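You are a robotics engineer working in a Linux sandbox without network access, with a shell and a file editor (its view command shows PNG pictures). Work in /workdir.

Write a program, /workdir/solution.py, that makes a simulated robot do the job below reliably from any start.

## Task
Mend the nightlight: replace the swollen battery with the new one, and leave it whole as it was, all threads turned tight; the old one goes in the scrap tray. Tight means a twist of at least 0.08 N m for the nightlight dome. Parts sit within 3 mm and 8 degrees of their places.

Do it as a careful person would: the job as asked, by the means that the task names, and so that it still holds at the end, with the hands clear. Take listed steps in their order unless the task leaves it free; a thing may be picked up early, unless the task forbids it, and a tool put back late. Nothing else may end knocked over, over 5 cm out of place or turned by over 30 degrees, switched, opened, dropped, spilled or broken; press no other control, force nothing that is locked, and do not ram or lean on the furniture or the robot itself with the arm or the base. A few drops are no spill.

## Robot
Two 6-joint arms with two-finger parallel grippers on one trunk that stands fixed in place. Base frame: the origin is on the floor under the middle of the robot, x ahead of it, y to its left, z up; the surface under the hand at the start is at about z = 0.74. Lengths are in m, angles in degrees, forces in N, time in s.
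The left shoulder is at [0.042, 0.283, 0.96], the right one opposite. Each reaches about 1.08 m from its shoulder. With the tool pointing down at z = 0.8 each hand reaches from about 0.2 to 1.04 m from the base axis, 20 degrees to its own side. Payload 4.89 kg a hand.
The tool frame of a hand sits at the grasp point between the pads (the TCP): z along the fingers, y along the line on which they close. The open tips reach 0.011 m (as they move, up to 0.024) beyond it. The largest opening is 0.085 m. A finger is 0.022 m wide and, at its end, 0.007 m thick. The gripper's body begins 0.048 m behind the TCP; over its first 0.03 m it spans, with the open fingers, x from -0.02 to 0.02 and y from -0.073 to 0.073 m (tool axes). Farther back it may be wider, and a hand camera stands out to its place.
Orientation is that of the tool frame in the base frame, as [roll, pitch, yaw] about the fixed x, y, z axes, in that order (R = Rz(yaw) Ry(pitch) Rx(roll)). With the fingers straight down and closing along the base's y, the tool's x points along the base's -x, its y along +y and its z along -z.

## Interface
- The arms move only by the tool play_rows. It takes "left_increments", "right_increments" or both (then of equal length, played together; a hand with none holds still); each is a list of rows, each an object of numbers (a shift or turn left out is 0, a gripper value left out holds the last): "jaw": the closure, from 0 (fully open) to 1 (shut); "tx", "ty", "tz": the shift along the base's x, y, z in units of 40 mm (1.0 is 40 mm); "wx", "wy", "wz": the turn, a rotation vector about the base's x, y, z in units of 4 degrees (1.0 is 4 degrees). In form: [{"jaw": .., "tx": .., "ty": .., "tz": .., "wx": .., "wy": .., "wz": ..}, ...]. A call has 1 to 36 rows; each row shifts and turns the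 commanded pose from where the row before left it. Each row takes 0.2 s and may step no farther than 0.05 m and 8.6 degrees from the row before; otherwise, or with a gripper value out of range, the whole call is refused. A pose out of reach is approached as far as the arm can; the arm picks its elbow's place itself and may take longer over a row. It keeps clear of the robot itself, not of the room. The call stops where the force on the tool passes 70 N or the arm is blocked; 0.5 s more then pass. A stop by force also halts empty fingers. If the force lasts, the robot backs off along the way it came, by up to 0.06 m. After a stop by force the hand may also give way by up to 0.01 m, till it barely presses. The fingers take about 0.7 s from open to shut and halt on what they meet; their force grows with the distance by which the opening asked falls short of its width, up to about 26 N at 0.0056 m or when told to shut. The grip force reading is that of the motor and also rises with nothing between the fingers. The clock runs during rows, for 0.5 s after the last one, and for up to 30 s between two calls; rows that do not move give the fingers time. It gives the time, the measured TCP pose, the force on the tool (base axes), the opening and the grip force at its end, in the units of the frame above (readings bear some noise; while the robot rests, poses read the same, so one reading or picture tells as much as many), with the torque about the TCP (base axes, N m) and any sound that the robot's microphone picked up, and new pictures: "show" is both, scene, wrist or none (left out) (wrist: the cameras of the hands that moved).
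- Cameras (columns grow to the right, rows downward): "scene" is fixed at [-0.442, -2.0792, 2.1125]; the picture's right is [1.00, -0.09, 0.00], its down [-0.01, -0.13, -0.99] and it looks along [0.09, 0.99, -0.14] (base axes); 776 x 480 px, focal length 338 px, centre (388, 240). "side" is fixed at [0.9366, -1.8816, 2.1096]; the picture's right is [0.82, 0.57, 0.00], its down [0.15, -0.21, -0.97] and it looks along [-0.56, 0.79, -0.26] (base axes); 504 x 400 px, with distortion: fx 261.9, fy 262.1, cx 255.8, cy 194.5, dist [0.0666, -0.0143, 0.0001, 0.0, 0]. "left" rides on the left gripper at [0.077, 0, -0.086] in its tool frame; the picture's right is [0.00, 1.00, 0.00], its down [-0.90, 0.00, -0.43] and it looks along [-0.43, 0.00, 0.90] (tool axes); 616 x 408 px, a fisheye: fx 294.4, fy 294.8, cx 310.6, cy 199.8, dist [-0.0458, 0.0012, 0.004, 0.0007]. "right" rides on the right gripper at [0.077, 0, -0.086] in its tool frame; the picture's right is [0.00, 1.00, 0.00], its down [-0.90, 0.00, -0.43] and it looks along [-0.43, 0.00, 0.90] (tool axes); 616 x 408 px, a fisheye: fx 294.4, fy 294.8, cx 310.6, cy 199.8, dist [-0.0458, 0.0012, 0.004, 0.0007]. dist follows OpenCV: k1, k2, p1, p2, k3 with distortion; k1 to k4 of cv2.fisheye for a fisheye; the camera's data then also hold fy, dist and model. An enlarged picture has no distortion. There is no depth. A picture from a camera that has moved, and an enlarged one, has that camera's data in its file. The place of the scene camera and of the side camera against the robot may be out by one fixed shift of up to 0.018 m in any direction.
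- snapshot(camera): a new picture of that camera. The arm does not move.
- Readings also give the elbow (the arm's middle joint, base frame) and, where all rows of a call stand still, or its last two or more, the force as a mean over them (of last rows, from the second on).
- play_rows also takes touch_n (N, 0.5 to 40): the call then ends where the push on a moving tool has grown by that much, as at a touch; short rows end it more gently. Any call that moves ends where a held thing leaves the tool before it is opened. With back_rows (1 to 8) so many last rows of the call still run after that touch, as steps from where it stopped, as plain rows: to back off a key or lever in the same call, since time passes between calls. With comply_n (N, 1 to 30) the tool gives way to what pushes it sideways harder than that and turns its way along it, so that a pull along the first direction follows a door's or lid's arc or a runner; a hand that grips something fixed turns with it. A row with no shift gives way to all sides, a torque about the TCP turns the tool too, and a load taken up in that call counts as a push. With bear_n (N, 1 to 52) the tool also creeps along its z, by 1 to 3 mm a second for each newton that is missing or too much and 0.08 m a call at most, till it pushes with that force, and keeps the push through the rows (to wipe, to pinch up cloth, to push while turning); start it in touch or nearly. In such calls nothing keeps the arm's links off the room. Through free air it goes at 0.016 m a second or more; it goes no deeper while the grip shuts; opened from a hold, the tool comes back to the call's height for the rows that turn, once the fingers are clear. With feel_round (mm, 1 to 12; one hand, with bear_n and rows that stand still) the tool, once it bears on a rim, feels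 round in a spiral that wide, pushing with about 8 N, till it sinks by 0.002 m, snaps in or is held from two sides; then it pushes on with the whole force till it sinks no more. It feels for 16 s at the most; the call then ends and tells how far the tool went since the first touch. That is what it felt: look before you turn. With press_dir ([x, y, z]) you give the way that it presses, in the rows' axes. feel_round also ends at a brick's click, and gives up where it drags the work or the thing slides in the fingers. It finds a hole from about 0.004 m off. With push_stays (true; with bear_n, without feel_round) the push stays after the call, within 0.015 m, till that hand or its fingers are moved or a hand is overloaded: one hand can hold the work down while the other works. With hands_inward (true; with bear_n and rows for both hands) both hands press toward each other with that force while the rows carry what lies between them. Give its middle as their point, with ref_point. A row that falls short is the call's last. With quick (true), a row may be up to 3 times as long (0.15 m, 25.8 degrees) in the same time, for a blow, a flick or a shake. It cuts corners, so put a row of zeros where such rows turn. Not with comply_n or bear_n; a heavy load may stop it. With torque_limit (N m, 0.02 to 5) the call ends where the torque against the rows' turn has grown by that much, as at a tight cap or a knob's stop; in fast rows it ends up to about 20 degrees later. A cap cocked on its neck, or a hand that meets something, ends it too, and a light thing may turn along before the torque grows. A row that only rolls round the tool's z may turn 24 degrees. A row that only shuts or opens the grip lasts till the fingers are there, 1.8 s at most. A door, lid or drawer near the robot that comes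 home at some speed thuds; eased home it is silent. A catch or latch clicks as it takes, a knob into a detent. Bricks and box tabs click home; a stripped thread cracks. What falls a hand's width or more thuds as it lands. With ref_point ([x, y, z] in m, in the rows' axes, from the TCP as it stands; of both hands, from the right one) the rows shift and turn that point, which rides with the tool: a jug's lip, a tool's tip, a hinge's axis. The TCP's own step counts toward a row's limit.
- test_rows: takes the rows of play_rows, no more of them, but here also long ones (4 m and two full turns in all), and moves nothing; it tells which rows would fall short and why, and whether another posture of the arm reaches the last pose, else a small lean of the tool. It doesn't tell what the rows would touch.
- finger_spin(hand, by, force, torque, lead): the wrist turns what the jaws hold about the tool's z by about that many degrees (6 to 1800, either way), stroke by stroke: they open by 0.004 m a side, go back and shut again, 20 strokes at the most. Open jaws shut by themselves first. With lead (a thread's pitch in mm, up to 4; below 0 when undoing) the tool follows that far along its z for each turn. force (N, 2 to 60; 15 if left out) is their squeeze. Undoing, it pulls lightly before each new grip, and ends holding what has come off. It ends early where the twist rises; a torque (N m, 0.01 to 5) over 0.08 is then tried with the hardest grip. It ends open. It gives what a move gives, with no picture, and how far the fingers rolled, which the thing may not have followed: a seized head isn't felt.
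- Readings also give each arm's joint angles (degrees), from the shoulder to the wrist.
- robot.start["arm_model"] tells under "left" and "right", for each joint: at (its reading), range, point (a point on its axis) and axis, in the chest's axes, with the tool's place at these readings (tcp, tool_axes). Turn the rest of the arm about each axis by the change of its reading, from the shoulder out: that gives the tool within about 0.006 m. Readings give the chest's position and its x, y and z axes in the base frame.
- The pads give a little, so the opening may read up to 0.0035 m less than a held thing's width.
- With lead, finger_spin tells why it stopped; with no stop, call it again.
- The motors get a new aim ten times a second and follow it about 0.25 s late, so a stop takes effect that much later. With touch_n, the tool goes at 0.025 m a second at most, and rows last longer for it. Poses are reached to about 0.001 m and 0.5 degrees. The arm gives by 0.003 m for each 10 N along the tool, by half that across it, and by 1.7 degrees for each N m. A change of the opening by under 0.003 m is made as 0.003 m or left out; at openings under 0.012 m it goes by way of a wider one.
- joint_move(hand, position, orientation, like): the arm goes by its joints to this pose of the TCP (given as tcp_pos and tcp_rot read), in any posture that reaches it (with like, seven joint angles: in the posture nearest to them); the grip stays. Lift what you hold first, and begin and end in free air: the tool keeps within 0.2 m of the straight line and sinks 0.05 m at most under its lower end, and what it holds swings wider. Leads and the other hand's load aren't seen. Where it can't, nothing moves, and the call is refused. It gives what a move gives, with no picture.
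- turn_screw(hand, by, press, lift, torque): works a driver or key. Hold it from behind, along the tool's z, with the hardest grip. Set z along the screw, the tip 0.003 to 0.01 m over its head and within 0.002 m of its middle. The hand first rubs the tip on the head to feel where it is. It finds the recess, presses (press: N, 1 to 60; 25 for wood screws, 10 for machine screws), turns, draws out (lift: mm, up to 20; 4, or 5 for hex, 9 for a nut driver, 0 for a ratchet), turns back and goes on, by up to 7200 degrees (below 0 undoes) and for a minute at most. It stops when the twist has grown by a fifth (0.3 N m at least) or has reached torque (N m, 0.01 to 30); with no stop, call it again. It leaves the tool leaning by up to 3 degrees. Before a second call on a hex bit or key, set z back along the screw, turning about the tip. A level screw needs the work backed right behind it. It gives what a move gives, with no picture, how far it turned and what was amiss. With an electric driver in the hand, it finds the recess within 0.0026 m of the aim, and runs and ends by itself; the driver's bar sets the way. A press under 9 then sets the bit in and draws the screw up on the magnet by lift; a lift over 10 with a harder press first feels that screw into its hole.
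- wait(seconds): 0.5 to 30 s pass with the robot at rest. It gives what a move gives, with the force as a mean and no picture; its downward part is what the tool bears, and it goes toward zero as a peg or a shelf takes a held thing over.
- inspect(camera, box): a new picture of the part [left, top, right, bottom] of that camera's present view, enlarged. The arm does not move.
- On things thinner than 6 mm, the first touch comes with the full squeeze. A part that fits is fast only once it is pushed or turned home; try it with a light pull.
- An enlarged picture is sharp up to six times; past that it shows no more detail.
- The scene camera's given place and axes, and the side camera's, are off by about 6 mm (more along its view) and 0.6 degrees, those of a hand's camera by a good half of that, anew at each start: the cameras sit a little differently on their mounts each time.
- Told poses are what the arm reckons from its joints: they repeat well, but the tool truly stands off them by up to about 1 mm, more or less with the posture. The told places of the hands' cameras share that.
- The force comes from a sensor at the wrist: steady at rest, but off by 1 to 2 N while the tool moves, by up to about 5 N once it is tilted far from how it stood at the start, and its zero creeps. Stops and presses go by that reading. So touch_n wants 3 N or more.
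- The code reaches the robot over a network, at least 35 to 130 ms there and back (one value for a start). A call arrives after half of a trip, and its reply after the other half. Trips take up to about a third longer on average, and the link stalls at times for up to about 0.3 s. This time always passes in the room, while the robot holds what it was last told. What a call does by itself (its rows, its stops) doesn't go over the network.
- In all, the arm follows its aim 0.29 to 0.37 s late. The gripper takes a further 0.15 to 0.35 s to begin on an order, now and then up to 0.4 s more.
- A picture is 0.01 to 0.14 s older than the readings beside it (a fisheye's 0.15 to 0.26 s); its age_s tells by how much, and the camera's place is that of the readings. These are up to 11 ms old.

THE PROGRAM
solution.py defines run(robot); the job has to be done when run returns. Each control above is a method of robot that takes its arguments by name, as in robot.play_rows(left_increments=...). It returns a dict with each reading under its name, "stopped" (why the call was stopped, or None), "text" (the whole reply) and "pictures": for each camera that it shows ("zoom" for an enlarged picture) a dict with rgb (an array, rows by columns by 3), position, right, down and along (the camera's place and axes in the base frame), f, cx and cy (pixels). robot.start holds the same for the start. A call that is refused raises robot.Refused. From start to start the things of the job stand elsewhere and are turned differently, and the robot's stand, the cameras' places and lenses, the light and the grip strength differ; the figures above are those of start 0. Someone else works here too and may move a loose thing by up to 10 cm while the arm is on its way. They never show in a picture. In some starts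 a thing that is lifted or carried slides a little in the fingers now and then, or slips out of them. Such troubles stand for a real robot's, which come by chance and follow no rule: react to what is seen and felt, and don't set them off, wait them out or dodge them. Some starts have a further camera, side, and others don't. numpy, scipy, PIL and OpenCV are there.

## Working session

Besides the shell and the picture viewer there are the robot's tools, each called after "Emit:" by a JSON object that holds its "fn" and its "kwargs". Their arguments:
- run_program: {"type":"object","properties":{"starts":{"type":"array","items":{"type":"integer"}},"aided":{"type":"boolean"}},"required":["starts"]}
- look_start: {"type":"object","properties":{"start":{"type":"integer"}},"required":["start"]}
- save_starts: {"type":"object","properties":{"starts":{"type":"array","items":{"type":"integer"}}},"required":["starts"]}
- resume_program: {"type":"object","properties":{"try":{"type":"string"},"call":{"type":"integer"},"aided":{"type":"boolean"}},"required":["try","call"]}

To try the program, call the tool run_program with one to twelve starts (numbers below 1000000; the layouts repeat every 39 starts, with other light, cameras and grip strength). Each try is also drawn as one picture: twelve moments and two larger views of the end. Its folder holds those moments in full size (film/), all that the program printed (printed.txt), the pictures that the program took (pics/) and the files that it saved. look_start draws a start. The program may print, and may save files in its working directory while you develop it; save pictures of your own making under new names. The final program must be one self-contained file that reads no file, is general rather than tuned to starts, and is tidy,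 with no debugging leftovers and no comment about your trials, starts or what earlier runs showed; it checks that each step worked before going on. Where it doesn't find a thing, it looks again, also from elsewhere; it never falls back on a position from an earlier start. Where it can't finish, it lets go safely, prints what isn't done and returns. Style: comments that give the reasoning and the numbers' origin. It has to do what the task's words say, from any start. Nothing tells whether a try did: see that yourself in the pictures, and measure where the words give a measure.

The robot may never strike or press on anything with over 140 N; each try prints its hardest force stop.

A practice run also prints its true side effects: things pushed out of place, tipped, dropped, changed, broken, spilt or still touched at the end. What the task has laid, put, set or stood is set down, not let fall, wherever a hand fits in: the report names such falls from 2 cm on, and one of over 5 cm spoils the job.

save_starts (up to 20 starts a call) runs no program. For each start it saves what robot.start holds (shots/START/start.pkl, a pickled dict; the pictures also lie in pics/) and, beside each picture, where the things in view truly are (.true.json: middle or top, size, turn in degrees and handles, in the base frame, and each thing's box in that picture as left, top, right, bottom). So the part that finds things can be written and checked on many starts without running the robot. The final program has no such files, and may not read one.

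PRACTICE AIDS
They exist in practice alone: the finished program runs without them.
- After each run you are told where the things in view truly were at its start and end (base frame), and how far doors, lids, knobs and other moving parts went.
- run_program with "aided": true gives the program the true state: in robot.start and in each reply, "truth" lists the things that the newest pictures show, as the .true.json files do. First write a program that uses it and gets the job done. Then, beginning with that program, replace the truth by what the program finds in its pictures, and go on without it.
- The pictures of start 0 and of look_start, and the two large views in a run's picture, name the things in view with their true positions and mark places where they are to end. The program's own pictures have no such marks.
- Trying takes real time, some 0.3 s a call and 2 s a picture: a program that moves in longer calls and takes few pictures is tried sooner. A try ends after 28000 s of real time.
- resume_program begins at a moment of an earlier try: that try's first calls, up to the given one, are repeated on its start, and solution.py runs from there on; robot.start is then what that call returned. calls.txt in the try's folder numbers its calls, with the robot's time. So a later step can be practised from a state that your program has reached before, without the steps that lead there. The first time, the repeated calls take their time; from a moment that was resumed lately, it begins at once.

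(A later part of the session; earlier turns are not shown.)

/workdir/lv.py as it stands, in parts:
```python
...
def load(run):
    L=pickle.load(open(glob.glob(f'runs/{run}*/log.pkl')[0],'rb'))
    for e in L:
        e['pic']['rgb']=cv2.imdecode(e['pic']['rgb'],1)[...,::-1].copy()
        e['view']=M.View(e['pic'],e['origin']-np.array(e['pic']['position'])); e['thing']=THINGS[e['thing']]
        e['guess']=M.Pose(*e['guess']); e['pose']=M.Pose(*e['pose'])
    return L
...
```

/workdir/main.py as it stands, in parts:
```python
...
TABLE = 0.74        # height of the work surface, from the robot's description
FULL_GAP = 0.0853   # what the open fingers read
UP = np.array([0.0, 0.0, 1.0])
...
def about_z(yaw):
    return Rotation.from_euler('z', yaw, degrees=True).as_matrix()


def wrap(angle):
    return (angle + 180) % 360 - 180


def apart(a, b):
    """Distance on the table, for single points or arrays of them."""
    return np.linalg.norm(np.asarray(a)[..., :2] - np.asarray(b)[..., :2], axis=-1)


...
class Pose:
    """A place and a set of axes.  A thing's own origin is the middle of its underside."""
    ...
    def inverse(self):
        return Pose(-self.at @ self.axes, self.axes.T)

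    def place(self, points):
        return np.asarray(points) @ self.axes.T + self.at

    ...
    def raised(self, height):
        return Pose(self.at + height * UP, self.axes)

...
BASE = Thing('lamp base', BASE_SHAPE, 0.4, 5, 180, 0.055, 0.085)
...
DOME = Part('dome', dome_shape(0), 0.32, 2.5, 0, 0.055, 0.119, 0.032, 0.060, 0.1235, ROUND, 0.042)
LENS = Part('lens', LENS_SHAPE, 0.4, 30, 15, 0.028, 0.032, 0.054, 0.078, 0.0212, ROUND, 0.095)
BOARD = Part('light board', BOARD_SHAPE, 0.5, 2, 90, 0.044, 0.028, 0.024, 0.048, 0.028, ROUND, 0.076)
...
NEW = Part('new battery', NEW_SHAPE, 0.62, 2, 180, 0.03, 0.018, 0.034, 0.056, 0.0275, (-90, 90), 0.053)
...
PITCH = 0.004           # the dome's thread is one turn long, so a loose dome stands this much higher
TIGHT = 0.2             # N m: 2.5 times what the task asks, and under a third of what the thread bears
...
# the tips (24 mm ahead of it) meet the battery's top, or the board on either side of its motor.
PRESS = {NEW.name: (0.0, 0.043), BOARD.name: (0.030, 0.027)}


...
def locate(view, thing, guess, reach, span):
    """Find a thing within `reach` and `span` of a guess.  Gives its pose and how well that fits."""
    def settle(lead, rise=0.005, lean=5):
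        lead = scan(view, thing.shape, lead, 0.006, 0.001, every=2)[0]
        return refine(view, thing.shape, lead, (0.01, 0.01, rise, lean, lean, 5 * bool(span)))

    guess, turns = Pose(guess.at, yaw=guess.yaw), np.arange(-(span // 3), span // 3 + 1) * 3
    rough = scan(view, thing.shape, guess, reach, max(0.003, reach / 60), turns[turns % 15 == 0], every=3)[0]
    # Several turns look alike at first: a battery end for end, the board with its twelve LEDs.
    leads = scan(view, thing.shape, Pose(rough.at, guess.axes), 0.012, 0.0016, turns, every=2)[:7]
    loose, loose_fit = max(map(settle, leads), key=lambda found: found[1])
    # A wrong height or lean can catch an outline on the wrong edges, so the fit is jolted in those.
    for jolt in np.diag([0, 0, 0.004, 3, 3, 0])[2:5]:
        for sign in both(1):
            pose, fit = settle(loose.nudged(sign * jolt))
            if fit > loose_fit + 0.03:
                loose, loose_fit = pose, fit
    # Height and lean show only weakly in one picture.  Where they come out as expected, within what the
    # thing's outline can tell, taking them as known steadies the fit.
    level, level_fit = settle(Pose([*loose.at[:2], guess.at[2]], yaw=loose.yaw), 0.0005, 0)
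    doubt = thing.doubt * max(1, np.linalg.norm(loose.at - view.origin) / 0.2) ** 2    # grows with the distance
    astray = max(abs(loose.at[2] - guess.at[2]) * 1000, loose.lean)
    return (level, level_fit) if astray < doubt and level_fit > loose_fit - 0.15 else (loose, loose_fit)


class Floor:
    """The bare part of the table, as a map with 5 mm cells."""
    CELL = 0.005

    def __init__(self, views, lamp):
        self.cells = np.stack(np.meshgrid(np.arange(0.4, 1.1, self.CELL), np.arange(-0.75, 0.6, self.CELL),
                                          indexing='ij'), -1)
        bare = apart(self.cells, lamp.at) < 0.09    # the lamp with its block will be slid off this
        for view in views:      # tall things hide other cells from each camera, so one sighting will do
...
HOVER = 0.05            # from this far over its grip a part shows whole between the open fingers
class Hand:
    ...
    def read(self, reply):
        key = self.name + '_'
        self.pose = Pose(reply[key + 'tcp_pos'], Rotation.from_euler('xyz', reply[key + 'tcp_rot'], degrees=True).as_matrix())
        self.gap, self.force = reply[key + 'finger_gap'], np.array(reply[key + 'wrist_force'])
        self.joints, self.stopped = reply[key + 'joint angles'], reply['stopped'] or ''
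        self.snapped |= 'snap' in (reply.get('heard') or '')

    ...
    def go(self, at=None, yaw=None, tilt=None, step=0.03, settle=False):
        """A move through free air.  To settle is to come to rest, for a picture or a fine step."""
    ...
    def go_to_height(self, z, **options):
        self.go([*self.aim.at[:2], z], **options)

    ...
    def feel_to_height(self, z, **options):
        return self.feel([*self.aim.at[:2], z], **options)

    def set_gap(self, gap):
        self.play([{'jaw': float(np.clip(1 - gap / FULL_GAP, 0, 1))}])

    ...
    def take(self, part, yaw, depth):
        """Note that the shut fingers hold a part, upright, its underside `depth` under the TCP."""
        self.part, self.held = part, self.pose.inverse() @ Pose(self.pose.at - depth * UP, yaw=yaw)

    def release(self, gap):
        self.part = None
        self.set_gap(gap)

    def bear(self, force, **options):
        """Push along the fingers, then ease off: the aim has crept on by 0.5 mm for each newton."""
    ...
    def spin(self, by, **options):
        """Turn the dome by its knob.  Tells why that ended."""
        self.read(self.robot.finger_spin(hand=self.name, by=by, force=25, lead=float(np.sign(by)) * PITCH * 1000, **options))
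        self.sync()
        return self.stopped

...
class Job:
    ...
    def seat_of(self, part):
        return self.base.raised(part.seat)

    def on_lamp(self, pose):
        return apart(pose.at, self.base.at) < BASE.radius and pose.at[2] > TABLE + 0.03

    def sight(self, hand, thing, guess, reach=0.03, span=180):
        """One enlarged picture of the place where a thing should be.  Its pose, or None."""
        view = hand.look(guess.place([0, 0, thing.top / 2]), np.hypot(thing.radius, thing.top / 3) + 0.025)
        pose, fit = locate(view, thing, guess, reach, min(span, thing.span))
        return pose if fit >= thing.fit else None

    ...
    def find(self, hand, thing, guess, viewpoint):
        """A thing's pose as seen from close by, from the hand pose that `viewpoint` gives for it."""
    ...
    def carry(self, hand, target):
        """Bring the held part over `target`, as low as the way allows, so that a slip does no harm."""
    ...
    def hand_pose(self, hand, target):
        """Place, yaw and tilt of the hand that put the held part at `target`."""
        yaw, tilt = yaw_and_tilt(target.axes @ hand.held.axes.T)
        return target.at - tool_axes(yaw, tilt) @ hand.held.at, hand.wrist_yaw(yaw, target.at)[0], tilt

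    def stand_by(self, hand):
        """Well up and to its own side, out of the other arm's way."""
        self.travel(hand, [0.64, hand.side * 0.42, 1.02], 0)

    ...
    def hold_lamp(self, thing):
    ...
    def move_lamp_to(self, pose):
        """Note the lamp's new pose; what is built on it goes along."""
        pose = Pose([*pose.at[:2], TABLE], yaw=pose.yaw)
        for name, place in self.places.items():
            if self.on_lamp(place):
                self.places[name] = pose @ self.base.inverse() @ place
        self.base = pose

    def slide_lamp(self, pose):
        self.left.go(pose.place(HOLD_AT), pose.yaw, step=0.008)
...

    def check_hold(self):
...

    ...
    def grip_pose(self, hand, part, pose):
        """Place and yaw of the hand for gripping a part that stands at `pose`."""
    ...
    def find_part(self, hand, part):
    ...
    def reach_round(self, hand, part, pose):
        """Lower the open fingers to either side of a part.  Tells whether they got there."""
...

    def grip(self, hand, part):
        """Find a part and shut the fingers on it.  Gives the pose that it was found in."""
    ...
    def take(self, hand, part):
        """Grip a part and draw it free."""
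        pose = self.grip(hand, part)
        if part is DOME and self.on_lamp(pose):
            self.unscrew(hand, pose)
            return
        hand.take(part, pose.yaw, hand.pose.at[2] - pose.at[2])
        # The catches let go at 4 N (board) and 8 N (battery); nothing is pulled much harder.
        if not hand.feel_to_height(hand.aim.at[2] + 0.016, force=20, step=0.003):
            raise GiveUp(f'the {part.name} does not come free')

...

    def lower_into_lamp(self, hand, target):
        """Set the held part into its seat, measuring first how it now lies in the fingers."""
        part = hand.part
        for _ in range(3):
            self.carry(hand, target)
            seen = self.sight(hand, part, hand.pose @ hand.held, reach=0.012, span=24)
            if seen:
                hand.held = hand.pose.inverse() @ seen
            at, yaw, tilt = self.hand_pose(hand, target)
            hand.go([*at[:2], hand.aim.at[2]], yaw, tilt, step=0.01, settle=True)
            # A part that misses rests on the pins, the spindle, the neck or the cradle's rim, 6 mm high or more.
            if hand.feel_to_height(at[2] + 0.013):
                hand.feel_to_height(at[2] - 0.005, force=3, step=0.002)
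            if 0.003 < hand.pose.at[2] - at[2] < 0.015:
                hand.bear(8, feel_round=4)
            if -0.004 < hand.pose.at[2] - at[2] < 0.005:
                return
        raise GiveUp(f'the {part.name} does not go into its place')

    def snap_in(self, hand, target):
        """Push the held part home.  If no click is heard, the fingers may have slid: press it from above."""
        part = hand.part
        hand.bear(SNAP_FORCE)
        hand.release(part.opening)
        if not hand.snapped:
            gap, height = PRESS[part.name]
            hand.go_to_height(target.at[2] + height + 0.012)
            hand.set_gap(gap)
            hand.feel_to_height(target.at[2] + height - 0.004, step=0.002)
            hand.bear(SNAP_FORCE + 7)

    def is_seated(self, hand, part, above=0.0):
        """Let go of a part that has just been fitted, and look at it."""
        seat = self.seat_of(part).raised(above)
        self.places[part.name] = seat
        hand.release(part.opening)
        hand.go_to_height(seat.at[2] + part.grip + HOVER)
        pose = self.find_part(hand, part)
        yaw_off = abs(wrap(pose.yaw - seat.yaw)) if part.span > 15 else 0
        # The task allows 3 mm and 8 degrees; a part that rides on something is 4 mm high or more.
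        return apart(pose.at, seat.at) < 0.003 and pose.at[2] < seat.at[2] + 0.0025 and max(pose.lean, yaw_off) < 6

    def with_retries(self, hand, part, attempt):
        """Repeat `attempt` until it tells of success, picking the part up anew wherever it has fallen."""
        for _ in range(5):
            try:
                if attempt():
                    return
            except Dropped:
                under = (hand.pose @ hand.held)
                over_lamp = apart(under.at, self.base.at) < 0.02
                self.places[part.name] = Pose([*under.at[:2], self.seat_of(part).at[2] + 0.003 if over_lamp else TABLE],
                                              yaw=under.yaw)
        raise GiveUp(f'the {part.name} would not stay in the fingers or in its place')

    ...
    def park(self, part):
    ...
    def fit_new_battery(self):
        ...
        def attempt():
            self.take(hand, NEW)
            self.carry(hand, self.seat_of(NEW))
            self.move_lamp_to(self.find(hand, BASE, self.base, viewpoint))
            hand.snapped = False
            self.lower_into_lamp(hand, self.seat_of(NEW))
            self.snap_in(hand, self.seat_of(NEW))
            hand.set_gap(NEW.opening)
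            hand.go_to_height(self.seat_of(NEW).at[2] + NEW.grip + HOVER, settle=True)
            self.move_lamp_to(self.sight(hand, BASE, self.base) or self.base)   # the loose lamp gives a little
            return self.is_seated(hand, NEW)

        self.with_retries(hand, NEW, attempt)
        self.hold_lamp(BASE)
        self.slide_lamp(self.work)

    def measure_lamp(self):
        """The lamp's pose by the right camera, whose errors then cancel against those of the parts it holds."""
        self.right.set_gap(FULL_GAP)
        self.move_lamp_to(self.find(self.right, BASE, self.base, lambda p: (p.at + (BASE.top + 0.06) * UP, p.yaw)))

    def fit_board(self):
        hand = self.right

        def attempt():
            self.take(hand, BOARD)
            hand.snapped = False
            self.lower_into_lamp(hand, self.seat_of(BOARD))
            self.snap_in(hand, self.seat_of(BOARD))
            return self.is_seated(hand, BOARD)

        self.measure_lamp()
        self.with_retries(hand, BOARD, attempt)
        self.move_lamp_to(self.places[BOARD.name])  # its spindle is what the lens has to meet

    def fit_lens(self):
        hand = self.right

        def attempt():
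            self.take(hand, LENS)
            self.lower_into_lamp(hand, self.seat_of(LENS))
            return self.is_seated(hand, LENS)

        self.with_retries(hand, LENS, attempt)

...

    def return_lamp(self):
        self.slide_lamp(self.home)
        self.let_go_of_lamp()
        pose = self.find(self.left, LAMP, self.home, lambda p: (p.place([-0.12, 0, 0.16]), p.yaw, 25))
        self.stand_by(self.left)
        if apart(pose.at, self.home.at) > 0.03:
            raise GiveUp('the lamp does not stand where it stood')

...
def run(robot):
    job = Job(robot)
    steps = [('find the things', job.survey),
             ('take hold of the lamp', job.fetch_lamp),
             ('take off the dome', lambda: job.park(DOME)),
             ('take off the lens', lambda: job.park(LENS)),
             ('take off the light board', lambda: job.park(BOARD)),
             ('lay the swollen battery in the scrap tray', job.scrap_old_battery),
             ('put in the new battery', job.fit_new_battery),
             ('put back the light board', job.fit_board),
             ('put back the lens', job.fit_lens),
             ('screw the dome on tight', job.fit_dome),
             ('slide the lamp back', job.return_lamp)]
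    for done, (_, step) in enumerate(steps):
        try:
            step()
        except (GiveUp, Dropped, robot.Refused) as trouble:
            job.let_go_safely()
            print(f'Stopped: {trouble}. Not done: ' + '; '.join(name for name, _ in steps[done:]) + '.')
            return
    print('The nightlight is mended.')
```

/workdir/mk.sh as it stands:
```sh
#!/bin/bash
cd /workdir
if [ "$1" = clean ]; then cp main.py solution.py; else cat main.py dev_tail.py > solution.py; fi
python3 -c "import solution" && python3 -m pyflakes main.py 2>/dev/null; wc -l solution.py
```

View /workdir/runs/019_start18/film.png

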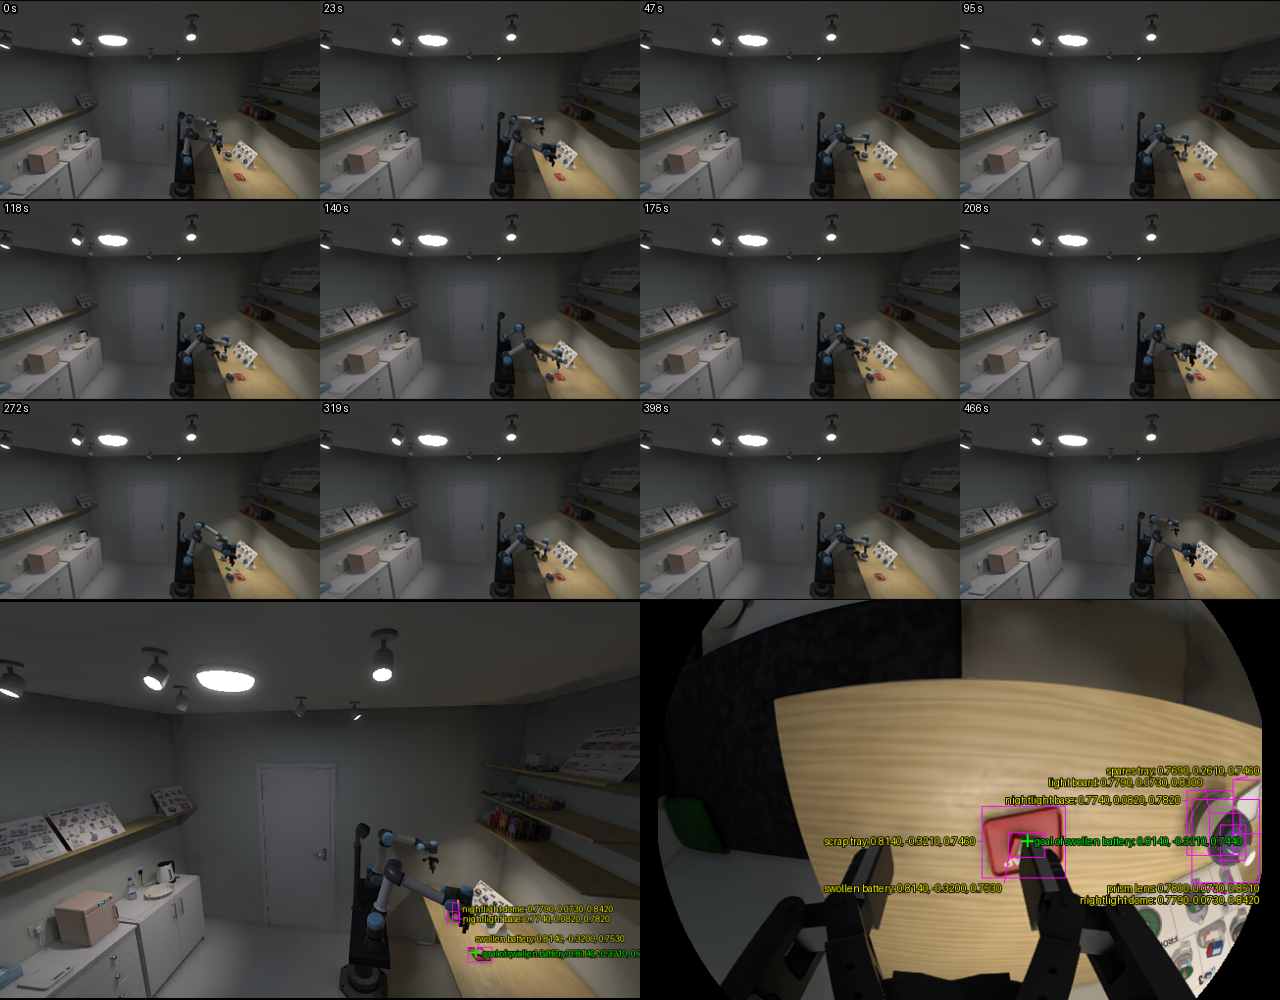

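```bash
cd /workdir && for s in 18 27 8; do echo == $s; grep -n -A16 "SEE.*lamp base" runs/019_start$s/log.txt | head -17 | cut -c1-220 | sed 's/fit_new_battery.//; s/^[0-9]*[-:]//'; done; cat > tv.py <<'EOF'
import sys,numpy as np,main as M,lv
N={'dome':('nightlight dome',0.0595),'lens':('prism lens',0.016),'light board':('light board',0.014),'new battery':('new battery',0.009),'swollen battery':('swollen battery',0.009),'lamp base':('nightlight base',0.042),'nightlight':('nightlight base',0.042),'scrap tray':('scrap tray',0.006)}
L=lv.load(sys.argv[1])
for k in map(int,sys.argv[2].split(',')):
    e=L[k]; n,h=N[e['thing'].name]; t=e['truth'][n]; c=np.array(t['centre']); lam=t['yaw']+90
    if 'base' in n: c[:2]+=M.about_z(lam)[:2,0]*0.011
    print(k,n,'err',np.round((e['pose'].place([0,0,h])-c)*1000,1),'yaw',round(M.wrap(e['pose'].yaw-lam),1),'lean',round(e['pose'].lean,1),'true',t['centre'],t['yaw'],t['tilt'])
EOF
python3 tv.py 019_start18 17,18,19; python3 tv.py 019_start27 17,18,19;  python3 tv.py 019_start8 19,20,21,31
```

```text
== 18
   SEE #17 lamp base fit 0.63 at [707.4, 41.2, 739.9] yaw -9.9 lean 0.0 d [-2.6, 1.2, -0.1]
123 t234 l lower_into_lamp.carry.go  [700.8, -8.8, 866.5] g33.9 F[-0.0, 0.0, 0.0]
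124 t236 l lower_into_lamp.carry.go  [707.0, 41.9, 866.9] g33.9 F[0.0, -0.0, -0.0]
   SEE #18 new battery fit 0.83 at [706.3, 42.0, 829.7] yaw -9.5 lean 5.6 d [-0.6, 0.1, -9.5]
126 t238 l lower_into_lamp.go  [709.0, 44.8, 866.9] g33.9 F[-0.0, 0.0, 0.0]
127 t239 l lower_into_lamp.feel {'touch_n': 4} [708.9, 44.4, 843.2] g33.9 F[-0.0, 0.0, 1.0]
128 t241 l lower_into_lamp.feel {'touch_n': 3} [708.8, 44.1, 835.7] g33.9 F[-0.0, 1.0, 0.0] TOUCH
129 t257 l lower_into_lamp.bear {'bear_n': 8, 'feel_round': 4} [701.1, 47.8, 830.7] g33.9 F[-2.0, -4.0, 9.0] the left tool went since the first touch: [-0.0081, 0.0039, -0.0001]
130 t258 l lower_into_lamp.bear  [701.6, 48.1, 831.2] g33.9 F[-0.0, -2.0, 2.0]
131 t260 l snap_in.bear {'bear_n': 25} [701.0, 47.8, 829.2] g33.9 F[-7.0, 0.0, 22.0] heard: snap
132 t261 l snap_in.bear  [700.9, 48.0, 829.2] g33.9 F[-1.0, -2.0, 0.0]
133 t263 l snap_in.release.set_gap  [701.0, 48.0, 829.2] g56.2 F[0.0, 1.0, 1.0]
134 t264 l set_gap  [700.9, 48.0, 829.2] g56.2 F[-0.0, 1.0, 1.0]
135 t266 l go  [701.1, 48.8, 870.3] g56.2 F[-0.0, 1.0, 0.0]
   SEE #19 lamp base fit 0.71 at [699.9, 45.0, 740.0] yaw -11.4 lean 0.0 d [-7.6, 3.8, 0.0]
137 t267 l is_seated.release.set_gap  [701.0, 48.7, 870.2] g56.2 F[-0.0, 1.0, 0.0]
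138 t268 l is_seated.go  [701.0, 48.7, 870.2] g56.2 F[-0.0, 1.0, 0.0]
== 27
   SEE #17 lamp base fit 0.75 at [707.9, 40.0, 741.1] yaw -10.4 lean 0.0 d [-2.1, -0.0, 1.1]
123 t248 l lower_into_lamp.carry.go  [701.7, -9.0, 867.0] g34.0 F[-0.0, 0.0, 1.0]
124 t250 l lower_into_lamp.carry.go  [707.8, 40.8, 866.7] g34.0 F[-1.0, 0.0, -1.0]
   SEE #18 new battery fit 0.85 at [707.8, 40.2, 838.0] yaw -10.3 lean 0.0 d [-0.0, -0.7, -0.9]
126 t251 l lower_into_lamp.go  [707.6, 40.6, 867.3] g34.0 F[-0.0, 0.0, -1.0]
127 t254 l lower_into_lamp.feel {'touch_n': 4} [708.2, 40.4, 834.7] g34.0 F[-1.0, 0.0, -0.0]
128 t255 l lower_into_lamp.feel {'touch_n': 3} [707.9, 40.4, 828.6] g34.0 F[-0.0, -1.0, -0.0] TOUCH
129 t262 l lower_into_lamp.bear {'bear_n': 8, 'feel_round': 4} [712.0, 40.6, 821.5] g34.0 F[-1.0, 2.0, -0.0] the left tool went since the first touch: [0.0038, -0.0002, -0.001] heard: snap stopped in 
130 t263 l snap_in.bear {'bear_n': 25} [712.1, 40.7, 821.5] g34.0 F[-7.0, 5.0, 26.0]
131 t264 l snap_in.bear  [712.0, 40.7, 821.5] g34.0 F[-0.0, 1.0, -0.0]
132 t266 l snap_in.release.set_gap  [712.0, 40.4, 821.7] g55.6 F[-1.0, 0.0, -0.0]
133 t266 l set_gap  [712.0, 40.4, 821.6] g55.6 F[-1.0, 1.0, -0.0]
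134 t268 l go  [711.7, 40.3, 870.5] g55.6 F[-1.0, 0.0, -0.0]
   SEE #19 lamp base fit 0.74 at [711.9, 40.6, 740.9] yaw -10.5 lean 0.0 d [4.0, 0.6, 0.9]
136 t270 l is_seated.release.set_gap  [711.8, 40.3, 870.4] g55.6 F[-1.0, 0.0, -0.0]
137 t271 l is_seated.go  [711.8, 40.3, 870.4] g55.6 F[-1.0, 0.0, 0.0]
138 t272 l is_seated.find_part.set_gap  [711.8, 40.3, 870.4] g55.6 F[-1.0, -0.0, -0.0]
== 8
   SEE #19 lamp base fit 0.62 at [709.5, 39.9, 740.0] yaw -10.0 lean 0.0 d [-0.5, -0.1, -0.0]
132 t260 l lower_into_lamp.carry.go  [701.7, -8.5, 867.0] g34.1 F[-0.0, -0.0, -0.0]
133 t261 l lower_into_lamp.carry.go  [709.3, 40.0, 867.3] g34.1 F[-0.0, -0.0, 0.0]
   SEE #20 new battery fit 0.84 at [709.9, 39.7, 830.6] yaw -9.6 lean 1.7 d [0.6, -0.3, -8.9]
135 t263 l lower_into_lamp.go  [709.3, 41.1, 867.5] g34.1 F[-0.0, -0.0, 0.0]
136 t264 l lower_into_lamp.feel {'touch_n': 4} [709.6, 40.9, 842.5] g34.1 F[0.0, 0.0, 0.0]
137 t266 l lower_into_lamp.feel {'touch_n': 3} [709.4, 40.9, 836.2] g34.1 F[-0.0, -0.0, 1.0] TOUCH
138 t284 l lower_into_lamp.bear {'bear_n': 8, 'feel_round': 4} [705.0, 40.2, 830.5] g34.1 F[6.0, -5.0, 8.0] the left tool went since the first touch: [-0.0042, -0.0006, 0.0001]
139 t285 l lower_into_lamp.bear  [704.1, 41.1, 830.6] g34.1 F[3.0, -3.0, 2.0]
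140 t287 l snap_in.bear {'bear_n': 25} [704.6, 40.6, 829.3] g34.1 F[0.0, -2.0, 22.0] heard: snap
141 t288 l snap_in.bear  [703.7, 41.2, 829.4] g34.1 F[4.0, -3.0, 3.0]
142 t289 l snap_in.bear  [703.0, 41.2, 829.6] g34.1 F[2.0, -1.0, -2.0]
143 t291 l snap_in.release.set_gap  [703.0, 41.2, 830.4] g55.7 F[0.0, -1.0, 1.0]
144 t291 l set_gap  [703.0, 41.2, 830.3] g55.7 F[0.0, -1.0, 0.0]
145 t293 l go  [703.0, 41.4, 871.4] g55.7 F[0.0, 0.0, 0.0]
   SEE #21 lamp base fit 0.76 at [703.8, 40.4, 739.6] yaw -11.2 lean 0.0 d [-5.6, 0.5, -0.4]
147 t294 l is_seated.release.set_gap  [703.0, 41.3, 871.3] g55.7 F[0.0, -0.0, 0.0]
17 nightlight base err [-0.4  1.1 -0.1] yaw 0.1 lean 0.0 true [0.697, 0.042, 0.782] -100.0 0
18 new battery err [-0.6  0.2 -0.3] yaw 0.5 lean 5.6 true [0.707, 0.041, 0.839] -100.0 6
19 nightlight base err [-0.9  0.1  0. ] yaw -0.4 lean 0.0 true [0.69, 0.047, 0.782] -101.0 0
17 nightlight base err [ 1.1 -0.1  1.1] yaw -0.4 lean 0.0 true [0.696, 0.042, 0.782] -100.0 0
18 new battery err [ 0.8 -0.8  0. ] yaw -0.3 lean 0.0 true [0.707, 0.041, 0.847] -100.0 0
19 nightlight base err [ 1.1 -0.5  0.9] yaw -0.5 lean 0.0 true [0.7, 0.043, 0.782] -100.0 0
19 nightlight base err [ 0.6  0.8 -0. ] yaw 0.0 lean 0.0 true [0.698, 0.041, 0.782] -100.0 0
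20 new battery err [ 0.8 -0.5 -0.4] yaw 0.4 lean 1.7 true [0.709, 0.04, 0.84] -100.0 1
21 nightlight base err [ 1.   0.5 -0.4] yaw -0.2 lean 0.0 true [0.692, 0.042, 0.782] -101.0 0
31 prism lens err [ 0.1 -0.8  0.4] yaw 0.2 lean 0.0 true [0.71, 0.041, 0.869] -95.0 0
```

```bash
cd /workdir && grep "SEE.*lens" runs/019_start27/log.txt | cut -c1-120; python3 tv.py 019_start27 6,7,28,29,30,31 | cut -c1-120; grep -A9 "SEE #31" runs/019_start8/log.txt | cut -c1-260; for s in 1 8 18 27; do grep -B0 "lower_into_lamp.feel {'touch_n': 3}\|snap_in.bear {" runs/019_start$s/log.txt | cut -c1-150 | sed "s/lower_into_lamp.feel {'touch_n': 3}//"; done
```

```text
   SEE #6 lens fit 0.52 at [708.4, 39.8, 835.0] yaw -10.0 lean 0.0 d [-1.6, -0.2, -0.0]
   SEE #7 lens fit 0.52 at [708.3, 40.0, 835.1] yaw -10.6 lean 0.0 d [-0.0, 0.2, 0.2]
   SEE #27 lens fit 0.48 at [685.4, -284.5, 740.0] yaw -8.2 lean 0.0 d [0.4, 0.5, 0.0]
   SEE #28 lens fit 0.47 at [685.5, -284.3, 739.9] yaw -14.1 lean 0.0 d [0.1, 0.2, -0.1]
   SEE #29 lens fit 0.70 at [709.7, 38.7, 858.1] yaw 12.3 lean 0.0 d [0.7, -0.2, -0.1]
   SEE #30 lens fit 0.57 at [709.0, 39.5, 834.8] yaw -8.4 lean 0.0 d [-0.2, 0.2, -0.2]
6 prism lens err [ 0.4 -0.2 -0. ] yaw 0.0 lean 0.0 true [0.708, 0.04, 0.851] -100.0 0
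7 prism lens err [0.3 0.  0.1] yaw -0.6 lean 0.0 true [0.708, 0.04, 0.851] -100.0 0
28 prism lens err [ 0.5 -0.3 -0.1] yaw -4.1 lean 0.0 true [0.685, -0.284, 0.756] -100.0 0
29 prism lens err [ 0.7 -0.3  0.1] yaw 28.3 lean 0.0 true [0.709, 0.039, 0.874] -106.0 0
30 prism lens err [ 1.  -0.5 -0.2] yaw 30.6 lean 0.0 true [0.708, 0.04, 0.851] -129.0 0
31 nightlight dome err [ 0.8 -0.3 -0.4] yaw 6.0 lean 0.0 true [0.82, -0.4, 0.799] -106.0 0
   SEE #31 lens fit 0.67 at [710.1, 40.2, 853.4] yaw -4.8 lean 0.0 d [-1.2, -0.5, -4.8]
204 t374 r fit_lens.lower_into_lamp.go  [712.4, 40.5, 879.5] g53.5 F[0.0, 0.0, 0.0]
205 t375 r fit_lens.lower_into_lamp.feel {'touch_n': 4} [712.4, 40.5, 874.1] g53.5 F[1.0, 0.0, 0.0]
206 t376 r fit_lens.lower_into_lamp.feel {'touch_n': 3} [712.1, 40.7, 868.9] g53.5 F[-1.0, 0.0, 1.0] TOUCH
207 t384 r fit_lens.lower_into_lamp.bear {'bear_n': 8, 'feel_round': 4} [710.5, 37.6, 862.3] g53.5 F[0.0, 1.0, 0.0] the right tool went since the first touch: [-0.0015, -0.0031, 0.0004] stopped in row 4 (right hand): it sank and bears again, or is held from tw
208 t386 r fit_lens.is_seated.release.set_gap  [710.4, 37.6, 862.3] g77.5 F[0.0, 0.0, 1.0]
209 t387 r fit_lens.is_seated.go  [710.2, 37.5, 906.7] g77.5 F[-0.0, 0.0, 0.0]
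210 t388 r fit_lens.is_seated.find_part.set_gap  [710.3, 37.6, 906.4] g77.5 F[0.0, 0.0, 0.0]
211 t389 r fit_lens.is_seated.find_part.find.travel.go  [710.5, 40.7, 906.6] g77.5 F[0.0, -0.0, 1.0]
   SEE #32 lens fit 0.56 at [710.8, 38.0, 835.2] yaw -12.6 lean 0.0 d [-0.2, -2.6, 0.2]
129 t253 l fit_new_battery. [707.4, 40.4, 822.9] g34.1 F[1.0, -0.0, 1.0] TOUCH
130 t255 l fit_new_battery.snap_in.bear {'bear_n': 25} [707.4, 40.2, 821.5] g34.1 F[-1.0, 1.0, 22.0] heard: snap
--
169 t312 r fit_board. [711.2, 40.6, 845.7] g23.9 F[0.0, -1.0, 2.0] TOUCH
170 t313 r fit_board.snap_in.bear {'bear_n': 25} [711.4, 40.4, 844.6] g23.9 F[-6.0, -4.0, 23.0] heard: snap
--
194 t347 r fit_lens. [710.9, 41.1, 857.5] g53.6 F[0.0, -1.0, 2.0] TOUCH
--
224 t394 r fit_dome. [710.3, 40.7, 910.0] g31.9 F[1.0, -0.0, -1.0] TOUCH
137 t266 l fit_new_battery. [709.4, 40.9, 836.2] g34.1 F[-0.0, -0.0, 1.0] TOUCH
--
140 t287 l fit_new_battery.snap_in.bear {'bear_n': 25} [704.6, 40.6, 829.3] g34.1 F[0.0, -2.0, 22.0] heard: snap
--
180 t342 r fit_board. [710.6, 40.6, 844.3] g24.0 F[0.0, -0.0, 1.0] TOUCH
181 t344 r fit_board.snap_in.bear {'bear_n': 25} [710.7, 40.8, 843.1] g24.0 F[-2.0, -3.0, 22.0] heard: snap
--
206 t376 r fit_lens. [712.1, 40.7, 868.9] g53.5 F[-1.0, 0.0, 1.0] TOUCH
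--
228 t418 r fit_dome. [711.0, 40.0, 909.1] g31.9 F[-0.0, 0.0, 1.0] TOUCH
128 t241 l fit_new_battery. [708.8, 44.1, 835.7] g33.9 F[-0.0, 1.0, 0.0] TOUCH
--
131 t260 l fit_new_battery.snap_in.bear {'bear_n': 25} [701.0, 47.8, 829.2] g33.9 F[-7.0, 0.0, 22.0] heard: snap
--
170 t318 r fit_board. [711.4, 39.5, 845.8] g24.2 F[-1.0, -1.0, 1.0] TOUCH
171 t319 r fit_board.snap_in.bear {'bear_n': 25} [711.0, 39.3, 844.8] g24.2 F[-7.0, -4.0, 22.0] heard: snap
--
195 t353 r fit_lens. [709.9, 40.3, 856.3] g53.8 F[-1.0, 0.0, 1.0] TOUCH
--
216 t388 r fit_dome. [710.0, 40.3, 909.4] g32.0 F[-1.0, -1.0, 0.0] TOUCH
128 t255 l fit_new_battery. [707.9, 40.4, 828.6] g34.0 F[-0.0, -1.0, -0.0] TOUCH
--
130 t263 l fit_new_battery.snap_in.bear {'bear_n': 25} [712.1, 40.7, 821.5] g34.0 F[-7.0, 5.0, 26.0]
--
169 t322 r fit_board. [709.7, 39.1, 853.0] g24.0 F[0.0, 0.0, -1.0] TOUCH
--
172 t342 r fit_board.snap_in.bear {'bear_n': 25} [708.8, 38.1, 844.6] g24.0 F[-3.0, 0.0, 24.0] heard: snap
--
196 t378 r fit_lens. [708.6, 39.5, 856.4] g53.7 F[-0.0, -0.0, 1.0] TOUCH
--
217 t413 r fit_dome. [709.2, 39.6, 909.1] g31.6 F[0.0, -1.0, -1.0] TOUCH
```

```bash
cd /workdir && python3 - <<'EOF'
s=open('main.py').read()
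def swap(a,b,new):
    global s
    i=s.index(a); j=s.index(b,i); s=s[:i]+new+s[j:]
swap("    return (level, level_fit) if astray","class Floor",'''    pose, fit = (level, level_fit) if astray < doubt and level_fit > loose_fit - 0.15 else (loose, loose_fit)
    # Of the yaws that look the same, the one nearest to the guess counts.
    period = 2 * thing.span or 360
    return Pose(pose.at, pose.axes @ about_z(period * round(wrap(guess.yaw - pose.yaw) / period))), fit


''')
s=s.replace('''PRESS = {NEW.name: (0.0, 0.043), BOARD.name: (0.030, 0.027)}
''','''PRESS = {NEW.name: (0.0, 0.043), BOARD.name: (0.030, 0.027)}
''')
s=s.replace('''        """Grip a part and draw it free."""
        pose = self.grip(hand, part)''','''        """Grip a part and draw it free, unless it is held already."""
        if hand.part:
            return
        pose = self.grip(hand, part)''')
swap("    def lower_into_lamp(","    def snap_in(",'''    def lower_into_lamp(self, hand, target):
        """Set the held part into its seat, measuring first how it now lies in the fingers.  Tells whether
        it got there."""
        part = hand.part
        for _ in range(2):
            self.carry(hand, target)
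            seen = self.sight(hand, part, hand.pose @ hand.held, reach=0.012, span=24)
            if seen:
                hand.held = hand.pose.inverse() @ seen
            at, yaw, tilt = self.hand_pose(hand, target)
            hand.go([*at[:2], hand.aim.at[2]], yaw, tilt, step=0.01, settle=True)
            # A part that is in rests up to 2 mm high, on its catch.  One that misses rests 6 mm high or
            # more, on the pins, the spindle, the neck or the cradle's rim.  Mere rubbing is pushed through.
            if hand.feel_to_height(at[2] + 0.013):
                for force in (3, 7):
                    if hand.pose.at[2] > at[2] + 0.004:
                        hand.feel_to_height(at[2] - 0.005, force=force, step=0.002)
            if 0.004 < hand.pose.at[2] - at[2] < 0.015:
                hand.bear(8, feel_round=4)
            if hand.pose.at[2] < at[2] + 0.005:
                return True
        return False

''')
swap("    def is_seated(","    def with_retries(",'''    def measure_lamp(self, hand, part):
        """The lamp's pose, from what `part` sits on.  It is taken with the camera that also measures the
        part, so that the camera's errors cancel."""
        thing, guess = (BASE, self.base) if part.seat <= BOARD.seat else (BOARD, self.seat_of(BOARD))

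        def viewpoint(pose):
            at, yaw = self.grip_pose(hand, part, Pose([*pose.at[:2], TABLE + part.seat], yaw=pose.yaw))
            return at + HOVER * UP, yaw

        hand.set_gap(FULL_GAP)
        self.move_lamp_to(self.find(hand, thing, guess, viewpoint))

    def is_seated(self, hand, part, above=0.0):
        """Let go of a part that has just been fitted, and look at it."""
        hand.release(part.opening)
        self.places[part.name] = self.seat_of(part).raised(above)
        hand.go_to_height(self.places[part.name].at[2] + part.grip + HOVER)
        # The lamp gives a little while a part is felt in, so it is measured anew.  Board and dome hide it,
        # but they can only lie as low as their seats where they are centred on it.
        hides_lamp = part.radius > 0.04
        if not hides_lamp:
            self.measure_lamp(hand, part)
        pose, seat = self.find_part(hand, part), self.seat_of(part).raised(above)
        yaw_off = abs(wrap(pose.yaw - seat.yaw)) if part.span > 15 else 0
        # The task allows 3 mm and 8 degrees; a part that rides on something is 4 mm high or more.
        return (apart(pose.at, seat.at) < (0.012 if hides_lamp else 0.0025) and pose.at[2] < seat.at[2] + 0.0025
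                and max(pose.lean, yaw_off) < 6)

''')
swap("            hand.snapped = False\n            self.lower_into_lamp(hand, self.seat_of(NEW))","    def return_lamp(",'''            hand.snapped = False
            if not self.lower_into_lamp(hand, self.seat_of(NEW)):
                return False
            self.snap_in(hand, self.seat_of(NEW))
            return self.is_seated(hand, NEW)

        self.with_retries(hand, NEW, attempt)
        self.hold_lamp(BASE)
        self.slide_lamp(self.work)

    def put_back(self, part):
        """Fit the board, the lens or the dome with the right hand."""
        hand = self.right
        above = PITCH * (part is DOME)

        def attempt():
            if hand.part or self.on_lamp(self.places[part.name]):   # it did not go in: clear the view first
                self.park(part)
            self.measure_lamp(hand, part)
            self.take(hand, part)
            hand.snapped = False
            if not self.lower_into_lamp(hand, self.seat_of(part).raised(above)):
                return False
            if part is BOARD:
                self.snap_in(hand, self.seat_of(part))
            return self.is_seated(hand, part, above) and (part is not DOME or self.tighten(hand))

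        self.with_retries(hand, part, attempt)
        self.check_hold()

    def tighten(self, hand):
        """Turn the loose dome home, gripping it anew so that the wrist turns about its axis."""
        self.check_hold()
        if not self.reach_round(hand, DOME, self.places[DOME.name]):
            return False
        # A dome that is cocked also stops the wrist, but then it stands high.
        tight = 'rose to the torque' in hand.spin(720, torque=TIGHT)
        return self.is_seated(hand, DOME) and tight

''')
s=s.replace('''    def return_lamp(self):
        self.slide_lamp(self.home)''','''    def return_lamp(self):
        self.stand_by(self.right)
        self.slide_lamp(self.home)''')
s=s.replace("job.fit_board),","lambda: job.put_back(BOARD)),").replace("job.fit_lens),","lambda: job.put_back(LENS)),").replace("job.fit_dome),","lambda: job.put_back(DOME)),")
open('main.py','w').write(s)
EOF
./mk.sh
```

```text
1103 solution.py
```

Emit:
{"fn": "run_program", "kwargs": {"starts": [2,4,5,6,9,10,11,13], "aided": true}}

```text
start 2: the program ran to its end; ended at 395 s after 228 calls; force stops 0; side effects: none; picture: runs/020_start2/film.png
truly, at the start (base frame, m): nightlight base middle [0.866, 0.052, 0.782], turned -92.0 degrees; prism lens middle [0.877, 0.051, 0.851], turned -92.0 degrees; new battery middle [0.858, 0.269, 0.753], turned -93.0 degrees; light board middle [0.877, 0.051, 0.83], turned -92.0 degrees; nightlight dome middle [0.877, 0.051, 0.842], turned -92.0 degrees; lamp scrap top [0.915, -0.365, 0.744], turned -85.0 degrees
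truly, at the end (base frame, m): nightlight base middle [0.782, -0.013, 0.782], turned -100.0 degrees; prism lens middle [0.793, -0.015, 0.851], turned -100.0 degrees; new battery middle [0.793, -0.015, 0.802], turned -100.0 degrees; light board middle [0.793, -0.015, 0.83], turned -100.0 degrees; nightlight dome middle [0.795, -0.506, 0.799], turned -98.0 degrees; swollen battery middle [0.915, -0.366, 0.753], turned -100.0 degrees; lamp scrap top [0.915, -0.365, 0.744], turned -85.0 degrees; spares tray middle [0.858, 0.269, 0.746], turned -93.0 degrees
Stopped: the lamp base is not to be found. Not done: screw the dome on tight; slide the lamp back.
calls 228 t 394.5

start 4: the program ran to its end; ended at 385 s after 225 calls; force stops 0; side effects: none; picture: runs/020_start4/film.png
truly, at the start (base frame, m): nightlight base middle [0.722, 0.014, 0.782], turned -116.0 degrees; prism lens middle [0.732, 0.009, 0.851], turned -116.0 degrees; new battery middle [0.827, 0.363, 0.753], turned -119.0 degrees; light board middle [0.732, 0.009, 0.83], turned -116.0 degrees; nightlight dome middle [0.732, 0.009, 0.842], turned -116.0 degrees; lamp scrap top [0.787, -0.234, 0.744], turned -114.0 degrees; scrap tray middle [0.787, -0.234, 0.746], turned -114.0 degrees
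truly, at the end (base frame, m): nightlight base middle [0.699, 0.042, 0.782], turned -100.0 degrees; prism lens middle [0.709, 0.04, 0.851], turned -100.0 degrees; new battery middle [0.709, 0.041, 0.802], turned -100.0 degrees; light board middle [0.709, 0.041, 0.83], turned -100.0 degrees; nightlight dome middle [0.769, -0.419, 0.799], turned -99.0 degrees; swollen battery middle [0.788, -0.235, 0.753], turned -100.0 degrees; lamp scrap top [0.787, -0.234, 0.744], turned -114.0 degrees; scrap tray middle [0.787, -0.234, 0.746], turned -114.0 degrees; spares tray middle [0.827, 0.363, 0.746], turned -119.0 degrees
truly, parts that move: mailer front wall turns from 90 (shut) to 0 (open) degrees: 0 at the start, 0 to 0 on the way, 0 at the end; mailer right front ear turns from 90 (shut) to 0 (open) degrees: -0 at the start, -0 to -0 on the way, -0 at the end
Stopped: the lamp base is not to be found. Not done: screw the dome on tight; slide the lamp back.
calls 225 t 385.2

start 5: the program ran to its end; ended at 376 s after 229 calls; force stops 0; side effects: none; picture: runs/020_start5/film.png
truly, at the start (base frame, m): nightlight base middle [0.802, 0.095, 0.782], turned -85.0 degrees; prism lens middle [0.813, 0.096, 0.851], turned -85.0 degrees; new battery middle [0.741, 0.299, 0.753], turned -94.0 degrees; light board middle [0.813, 0.096, 0.83], turned -85.0 degrees; nightlight dome middle [0.813, 0.096, 0.842], turned -85.0 degrees; lamp scrap top [0.832, -0.323, 0.744], turned -117.0 degrees; spares tray middle [0.741, 0.299, 0.746], turned -94.0 degrees; scrap tray middle [0.832, -0.323, 0.746], turned -117.0 degrees
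truly, at the end (base frame, m): nightlight base middle [0.698, 0.042, 0.782], turned -100.0 degrees; prism lens middle [0.708, 0.04, 0.851], turned -100.0 degrees; new battery middle [0.709, 0.04, 0.802], turned -100.0 degrees; light board middle [0.709, 0.04, 0.83], turned -100.0 degrees; nightlight dome middle [0.654, -0.34, 0.799], turned 82.0 degrees; swollen battery middle [0.831, -0.323, 0.753], turned -100.0 degrees; lamp scrap top [0.832, -0.323, 0.744], turned -117.0 degrees; spares tray middle [0.741, 0.299, 0.746], turned -94.0 degrees; nightlight leaflet middle [1.024, 0.173, 0.873], turned -86.0 degrees
Stopped: the lamp base is not to be found. Not done: screw the dome on tight; slide the lamp back.
calls 229 t 375.9

start 6: the program ran to its end; ended at 377 s after 228 calls; force stops 0; side effects: none; picture: runs/020_start6/film.png
truly, at the start (base frame, m): nightlight base middle [0.726, 0.078, 0.782], turned -121.0 degrees; prism lens middle [0.736, 0.073, 0.851], turned -121.0 degrees; new battery middle [0.729, 0.373, 0.753], turned -62.0 degrees; light board middle [0.736, 0.073, 0.83], turned -121.0 degrees; nightlight dome middle [0.736, 0.073, 0.842], turned -121.0 degrees; lamp scrap top [0.786, -0.245, 0.744], turned -80.0 degrees; spares tray middle [0.729, 0.373, 0.746], turned -62.0 degrees; scrap tray middle [0.786, -0.245, 0.746], turned -80.0 degrees
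truly, at the end (base frame, m): nightlight base middle [0.698, 0.043, 0.782], turned -100.0 degrees; prism lens middle [0.709, 0.041, 0.851], turned -99.0 degrees; new battery middle [0.709, 0.041, 0.802], turned -100.0 degrees; light board middle [0.709, 0.041, 0.83], turned -100.0 degrees; nightlight dome middle [0.78, -0.424, 0.799], turned 80.0 degrees; swollen battery middle [0.786, -0.246, 0.753], turned -100.0 degrees; lamp scrap top [0.786, -0.245, 0.744], turned -80.0 degrees; scrap tray middle [0.786, -0.245, 0.746], turned -80.0 degrees; nightlight leaflet middle [1.039, 0.2, 0.873], turned -76.0 degrees; spares tray middle [0.729, 0.373, 0.746], turned -62.0 degrees
Stopped: the lamp base is not to be found. Not done: screw the dome on tight; slide the lamp back.
calls 228 t 376.6

start 9: the program ran to its end; ended at 414 s after 227 calls; force stops 0; side effects: none; picture: runs/020_start9/film.png
truly, at the start (base frame, m): nightlight base middle [0.698, -0.081, 0.782], turned -133.0 degrees; prism lens middle [0.706, -0.089, 0.851], turned -133.0 degrees; new battery middle [0.732, 0.34, 0.753], turned -62.0 degrees; light board middle [0.706, -0.089, 0.83], turned -133.0 degrees; nightlight dome middle [0.706, -0.089, 0.842], turned -133.0 degrees; lamp scrap top [0.82, -0.273, 0.744], turned -86.0 degrees; spares tray middle [0.732, 0.34, 0.746], turned -62.0 degrees; scrap tray middle [0.82, -0.273, 0.746], turned -86.0 degrees
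truly, at the end (base frame, m): nightlight base middle [0.699, 0.043, 0.782], turned -100.0 degrees; prism lens middle [0.71, 0.041, 0.851], turned -100.0 degrees; new battery middle [0.71, 0.041, 0.802], turned -100.0 degrees; light board middle [0.71, 0.041, 0.83], turned -100.0 degrees; nightlight dome middle [0.729, -0.43, 0.799], turned -100.0 degrees; swollen battery middle [0.82, -0.273, 0.753], turned -100.0 degrees; lamp scrap top [0.82, -0.273, 0.744], turned -86.0 degrees; nightlight leaflet middle [1.0, 0.227, 0.873], turned -78.0 degrees; spares tray middle [0.732, 0.34, 0.746], turned -62.0 degrees; scrap tray middle [0.82, -0.273, 0.746], turned -86.0 degrees
Stopped: the lamp base is not to be found. Not done: screw the dome on tight; slide the lamp back.
calls 227 t 414.0

start 10: the program ran to its end; ended at 403 s after 230 calls; force stops 0; side effects: none; picture: runs/020_start10/film.png
truly, at the start (base frame, m): nightlight base middle [0.687, -0.051, 0.782], turned -90.0 degrees; prism lens middle [0.698, -0.051, 0.851], turned -90.0 degrees; new battery middle [0.802, 0.275, 0.753], turned -61.0 degrees; light board middle [0.698, -0.051, 0.83], turned -90.0 degrees; nightlight dome middle [0.698, -0.051, 0.842], turned -90.0 degrees; lamp scrap top [0.792, -0.356, 0.744], turned -64.0 degrees; spares tray middle [0.802, 0.275, 0.746], turned -61.0 degrees; scrap tray middle [0.792, -0.356, 0.746], turned -64.0 degrees
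truly, at the end (base frame, m): nightlight base middle [0.698, 0.043, 0.782], turned -100.0 degrees; prism lens middle [0.709, 0.041, 0.851], turned -100.0 degrees; new battery middle [0.709, 0.041, 0.802], turned -100.0 degrees; light board middle [0.709, 0.041, 0.83], turned -100.0 degrees; nightlight dome middle [0.649, -0.47, 0.799], turned -100.0 degrees; swollen battery middle [0.791, -0.357, 0.753], turned -100.0 degrees; lamp scrap top [0.792, -0.356, 0.744], turned -64.0 degrees; spares tray middle [0.802, 0.275, 0.746], turned -61.0 degrees; nightlight leaflet middle [1.067, 0.158, 0.873], turned -97.0 degrees
Stopped: the lamp base is not to be found. Not done: screw the dome on tight; slide the lamp back.
calls 230 t 402.9

start 11: the program ran to its end; ended at 393 s after 230 calls; force stops 0; side effects: none; picture: runs/020_start11/film.png
truly, at the start (base frame, m): nightlight base middle [0.801, 0.063, 0.782], turned -141.0 degrees; prism lens middle [0.808, 0.055, 0.851], turned -141.0 degrees; new battery middle [0.763, 0.383, 0.753], turned -79.0 degrees; light board middle [0.808, 0.055, 0.83], turned -141.0 degrees; nightlight dome middle [0.808, 0.055, 0.842], turned -141.0 degrees; lamp scrap top [0.873, -0.239, 0.744], turned -99.0 degrees; spares tray middle [0.763, 0.383, 0.746], turned -79.0 degrees; nightlight leaflet middle [1.052, 0.2, 0.873], turned -97.0 degrees
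truly, at the end (base frame, m): nightlight base middle [0.743, 0.042, 0.782], turned -100.0 degrees; prism lens middle [0.754, 0.04, 0.851], turned -100.0 degrees; new battery middle [0.754, 0.04, 0.802], turned -100.0 degrees; light board middle [0.754, 0.04, 0.83], turned -100.0 degrees; nightlight dome middle [0.82, -0.411, 0.799], turned -100.0 degrees; swollen battery middle [0.873, -0.24, 0.753], turned -100.0 degrees; lamp scrap top [0.873, -0.239, 0.744], turned -99.0 degrees; nightlight leaflet middle [1.052, 0.2, 0.873], turned -97.0 degrees; scrap tray middle [0.873, -0.239, 0.746], turned -99.0 degrees; spares tray middle [0.763, 0.383, 0.746], turned -79.0 degrees
Stopped: the lamp base is not to be found. Not done: screw the dome on tight; slide the lamp back.
calls 230 t 393.4

start 13: the program ran to its end; ended at 402 s after 228 calls; force stops 0; side effects: none; picture: runs/020_start13/film.png
truly, at the start (base frame, m): nightlight base middle [0.85, 0.063, 0.782], turned -92.0 degrees; prism lens middle [0.861, 0.062, 0.851], turned -92.0 degrees; new battery middle [0.822, 0.292, 0.753], turned -105.0 degrees; light board middle [0.861, 0.062, 0.83], turned -92.0 degrees; nightlight dome middle [0.861, 0.062, 0.842], turned -92.0 degrees; lamp scrap top [0.809, -0.357, 0.744], turned -92.0 degrees; scrap tray middle [0.809, -0.357, 0.746], turned -92.0 degrees
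truly, at the end (base frame, m): nightlight base middle [0.698, 0.042, 0.782], turned -100.0 degrees; prism lens middle [0.709, 0.04, 0.851], turned -100.0 degrees; new battery middle [0.709, 0.04, 0.802], turned -100.0 degrees; light board middle [0.709, 0.04, 0.83], turned -100.0 degrees; nightlight dome middle [0.651, -0.433, 0.799], turned -104.0 degrees; swollen battery middle [0.809, -0.357, 0.753], turned -100.0 degrees; lamp scrap top [0.809, -0.357, 0.744], turned -92.0 degrees; spares tray middle [0.822, 0.292, 0.746], turned -105.0 degrees; nightlight leaflet middle [1.072, 0.137, 0.873], turned -82.0 degrees
Stopped: the lamp base is not to be found. Not done: screw the dome on tight; slide the lamp back.
calls 228 t 402.3
```

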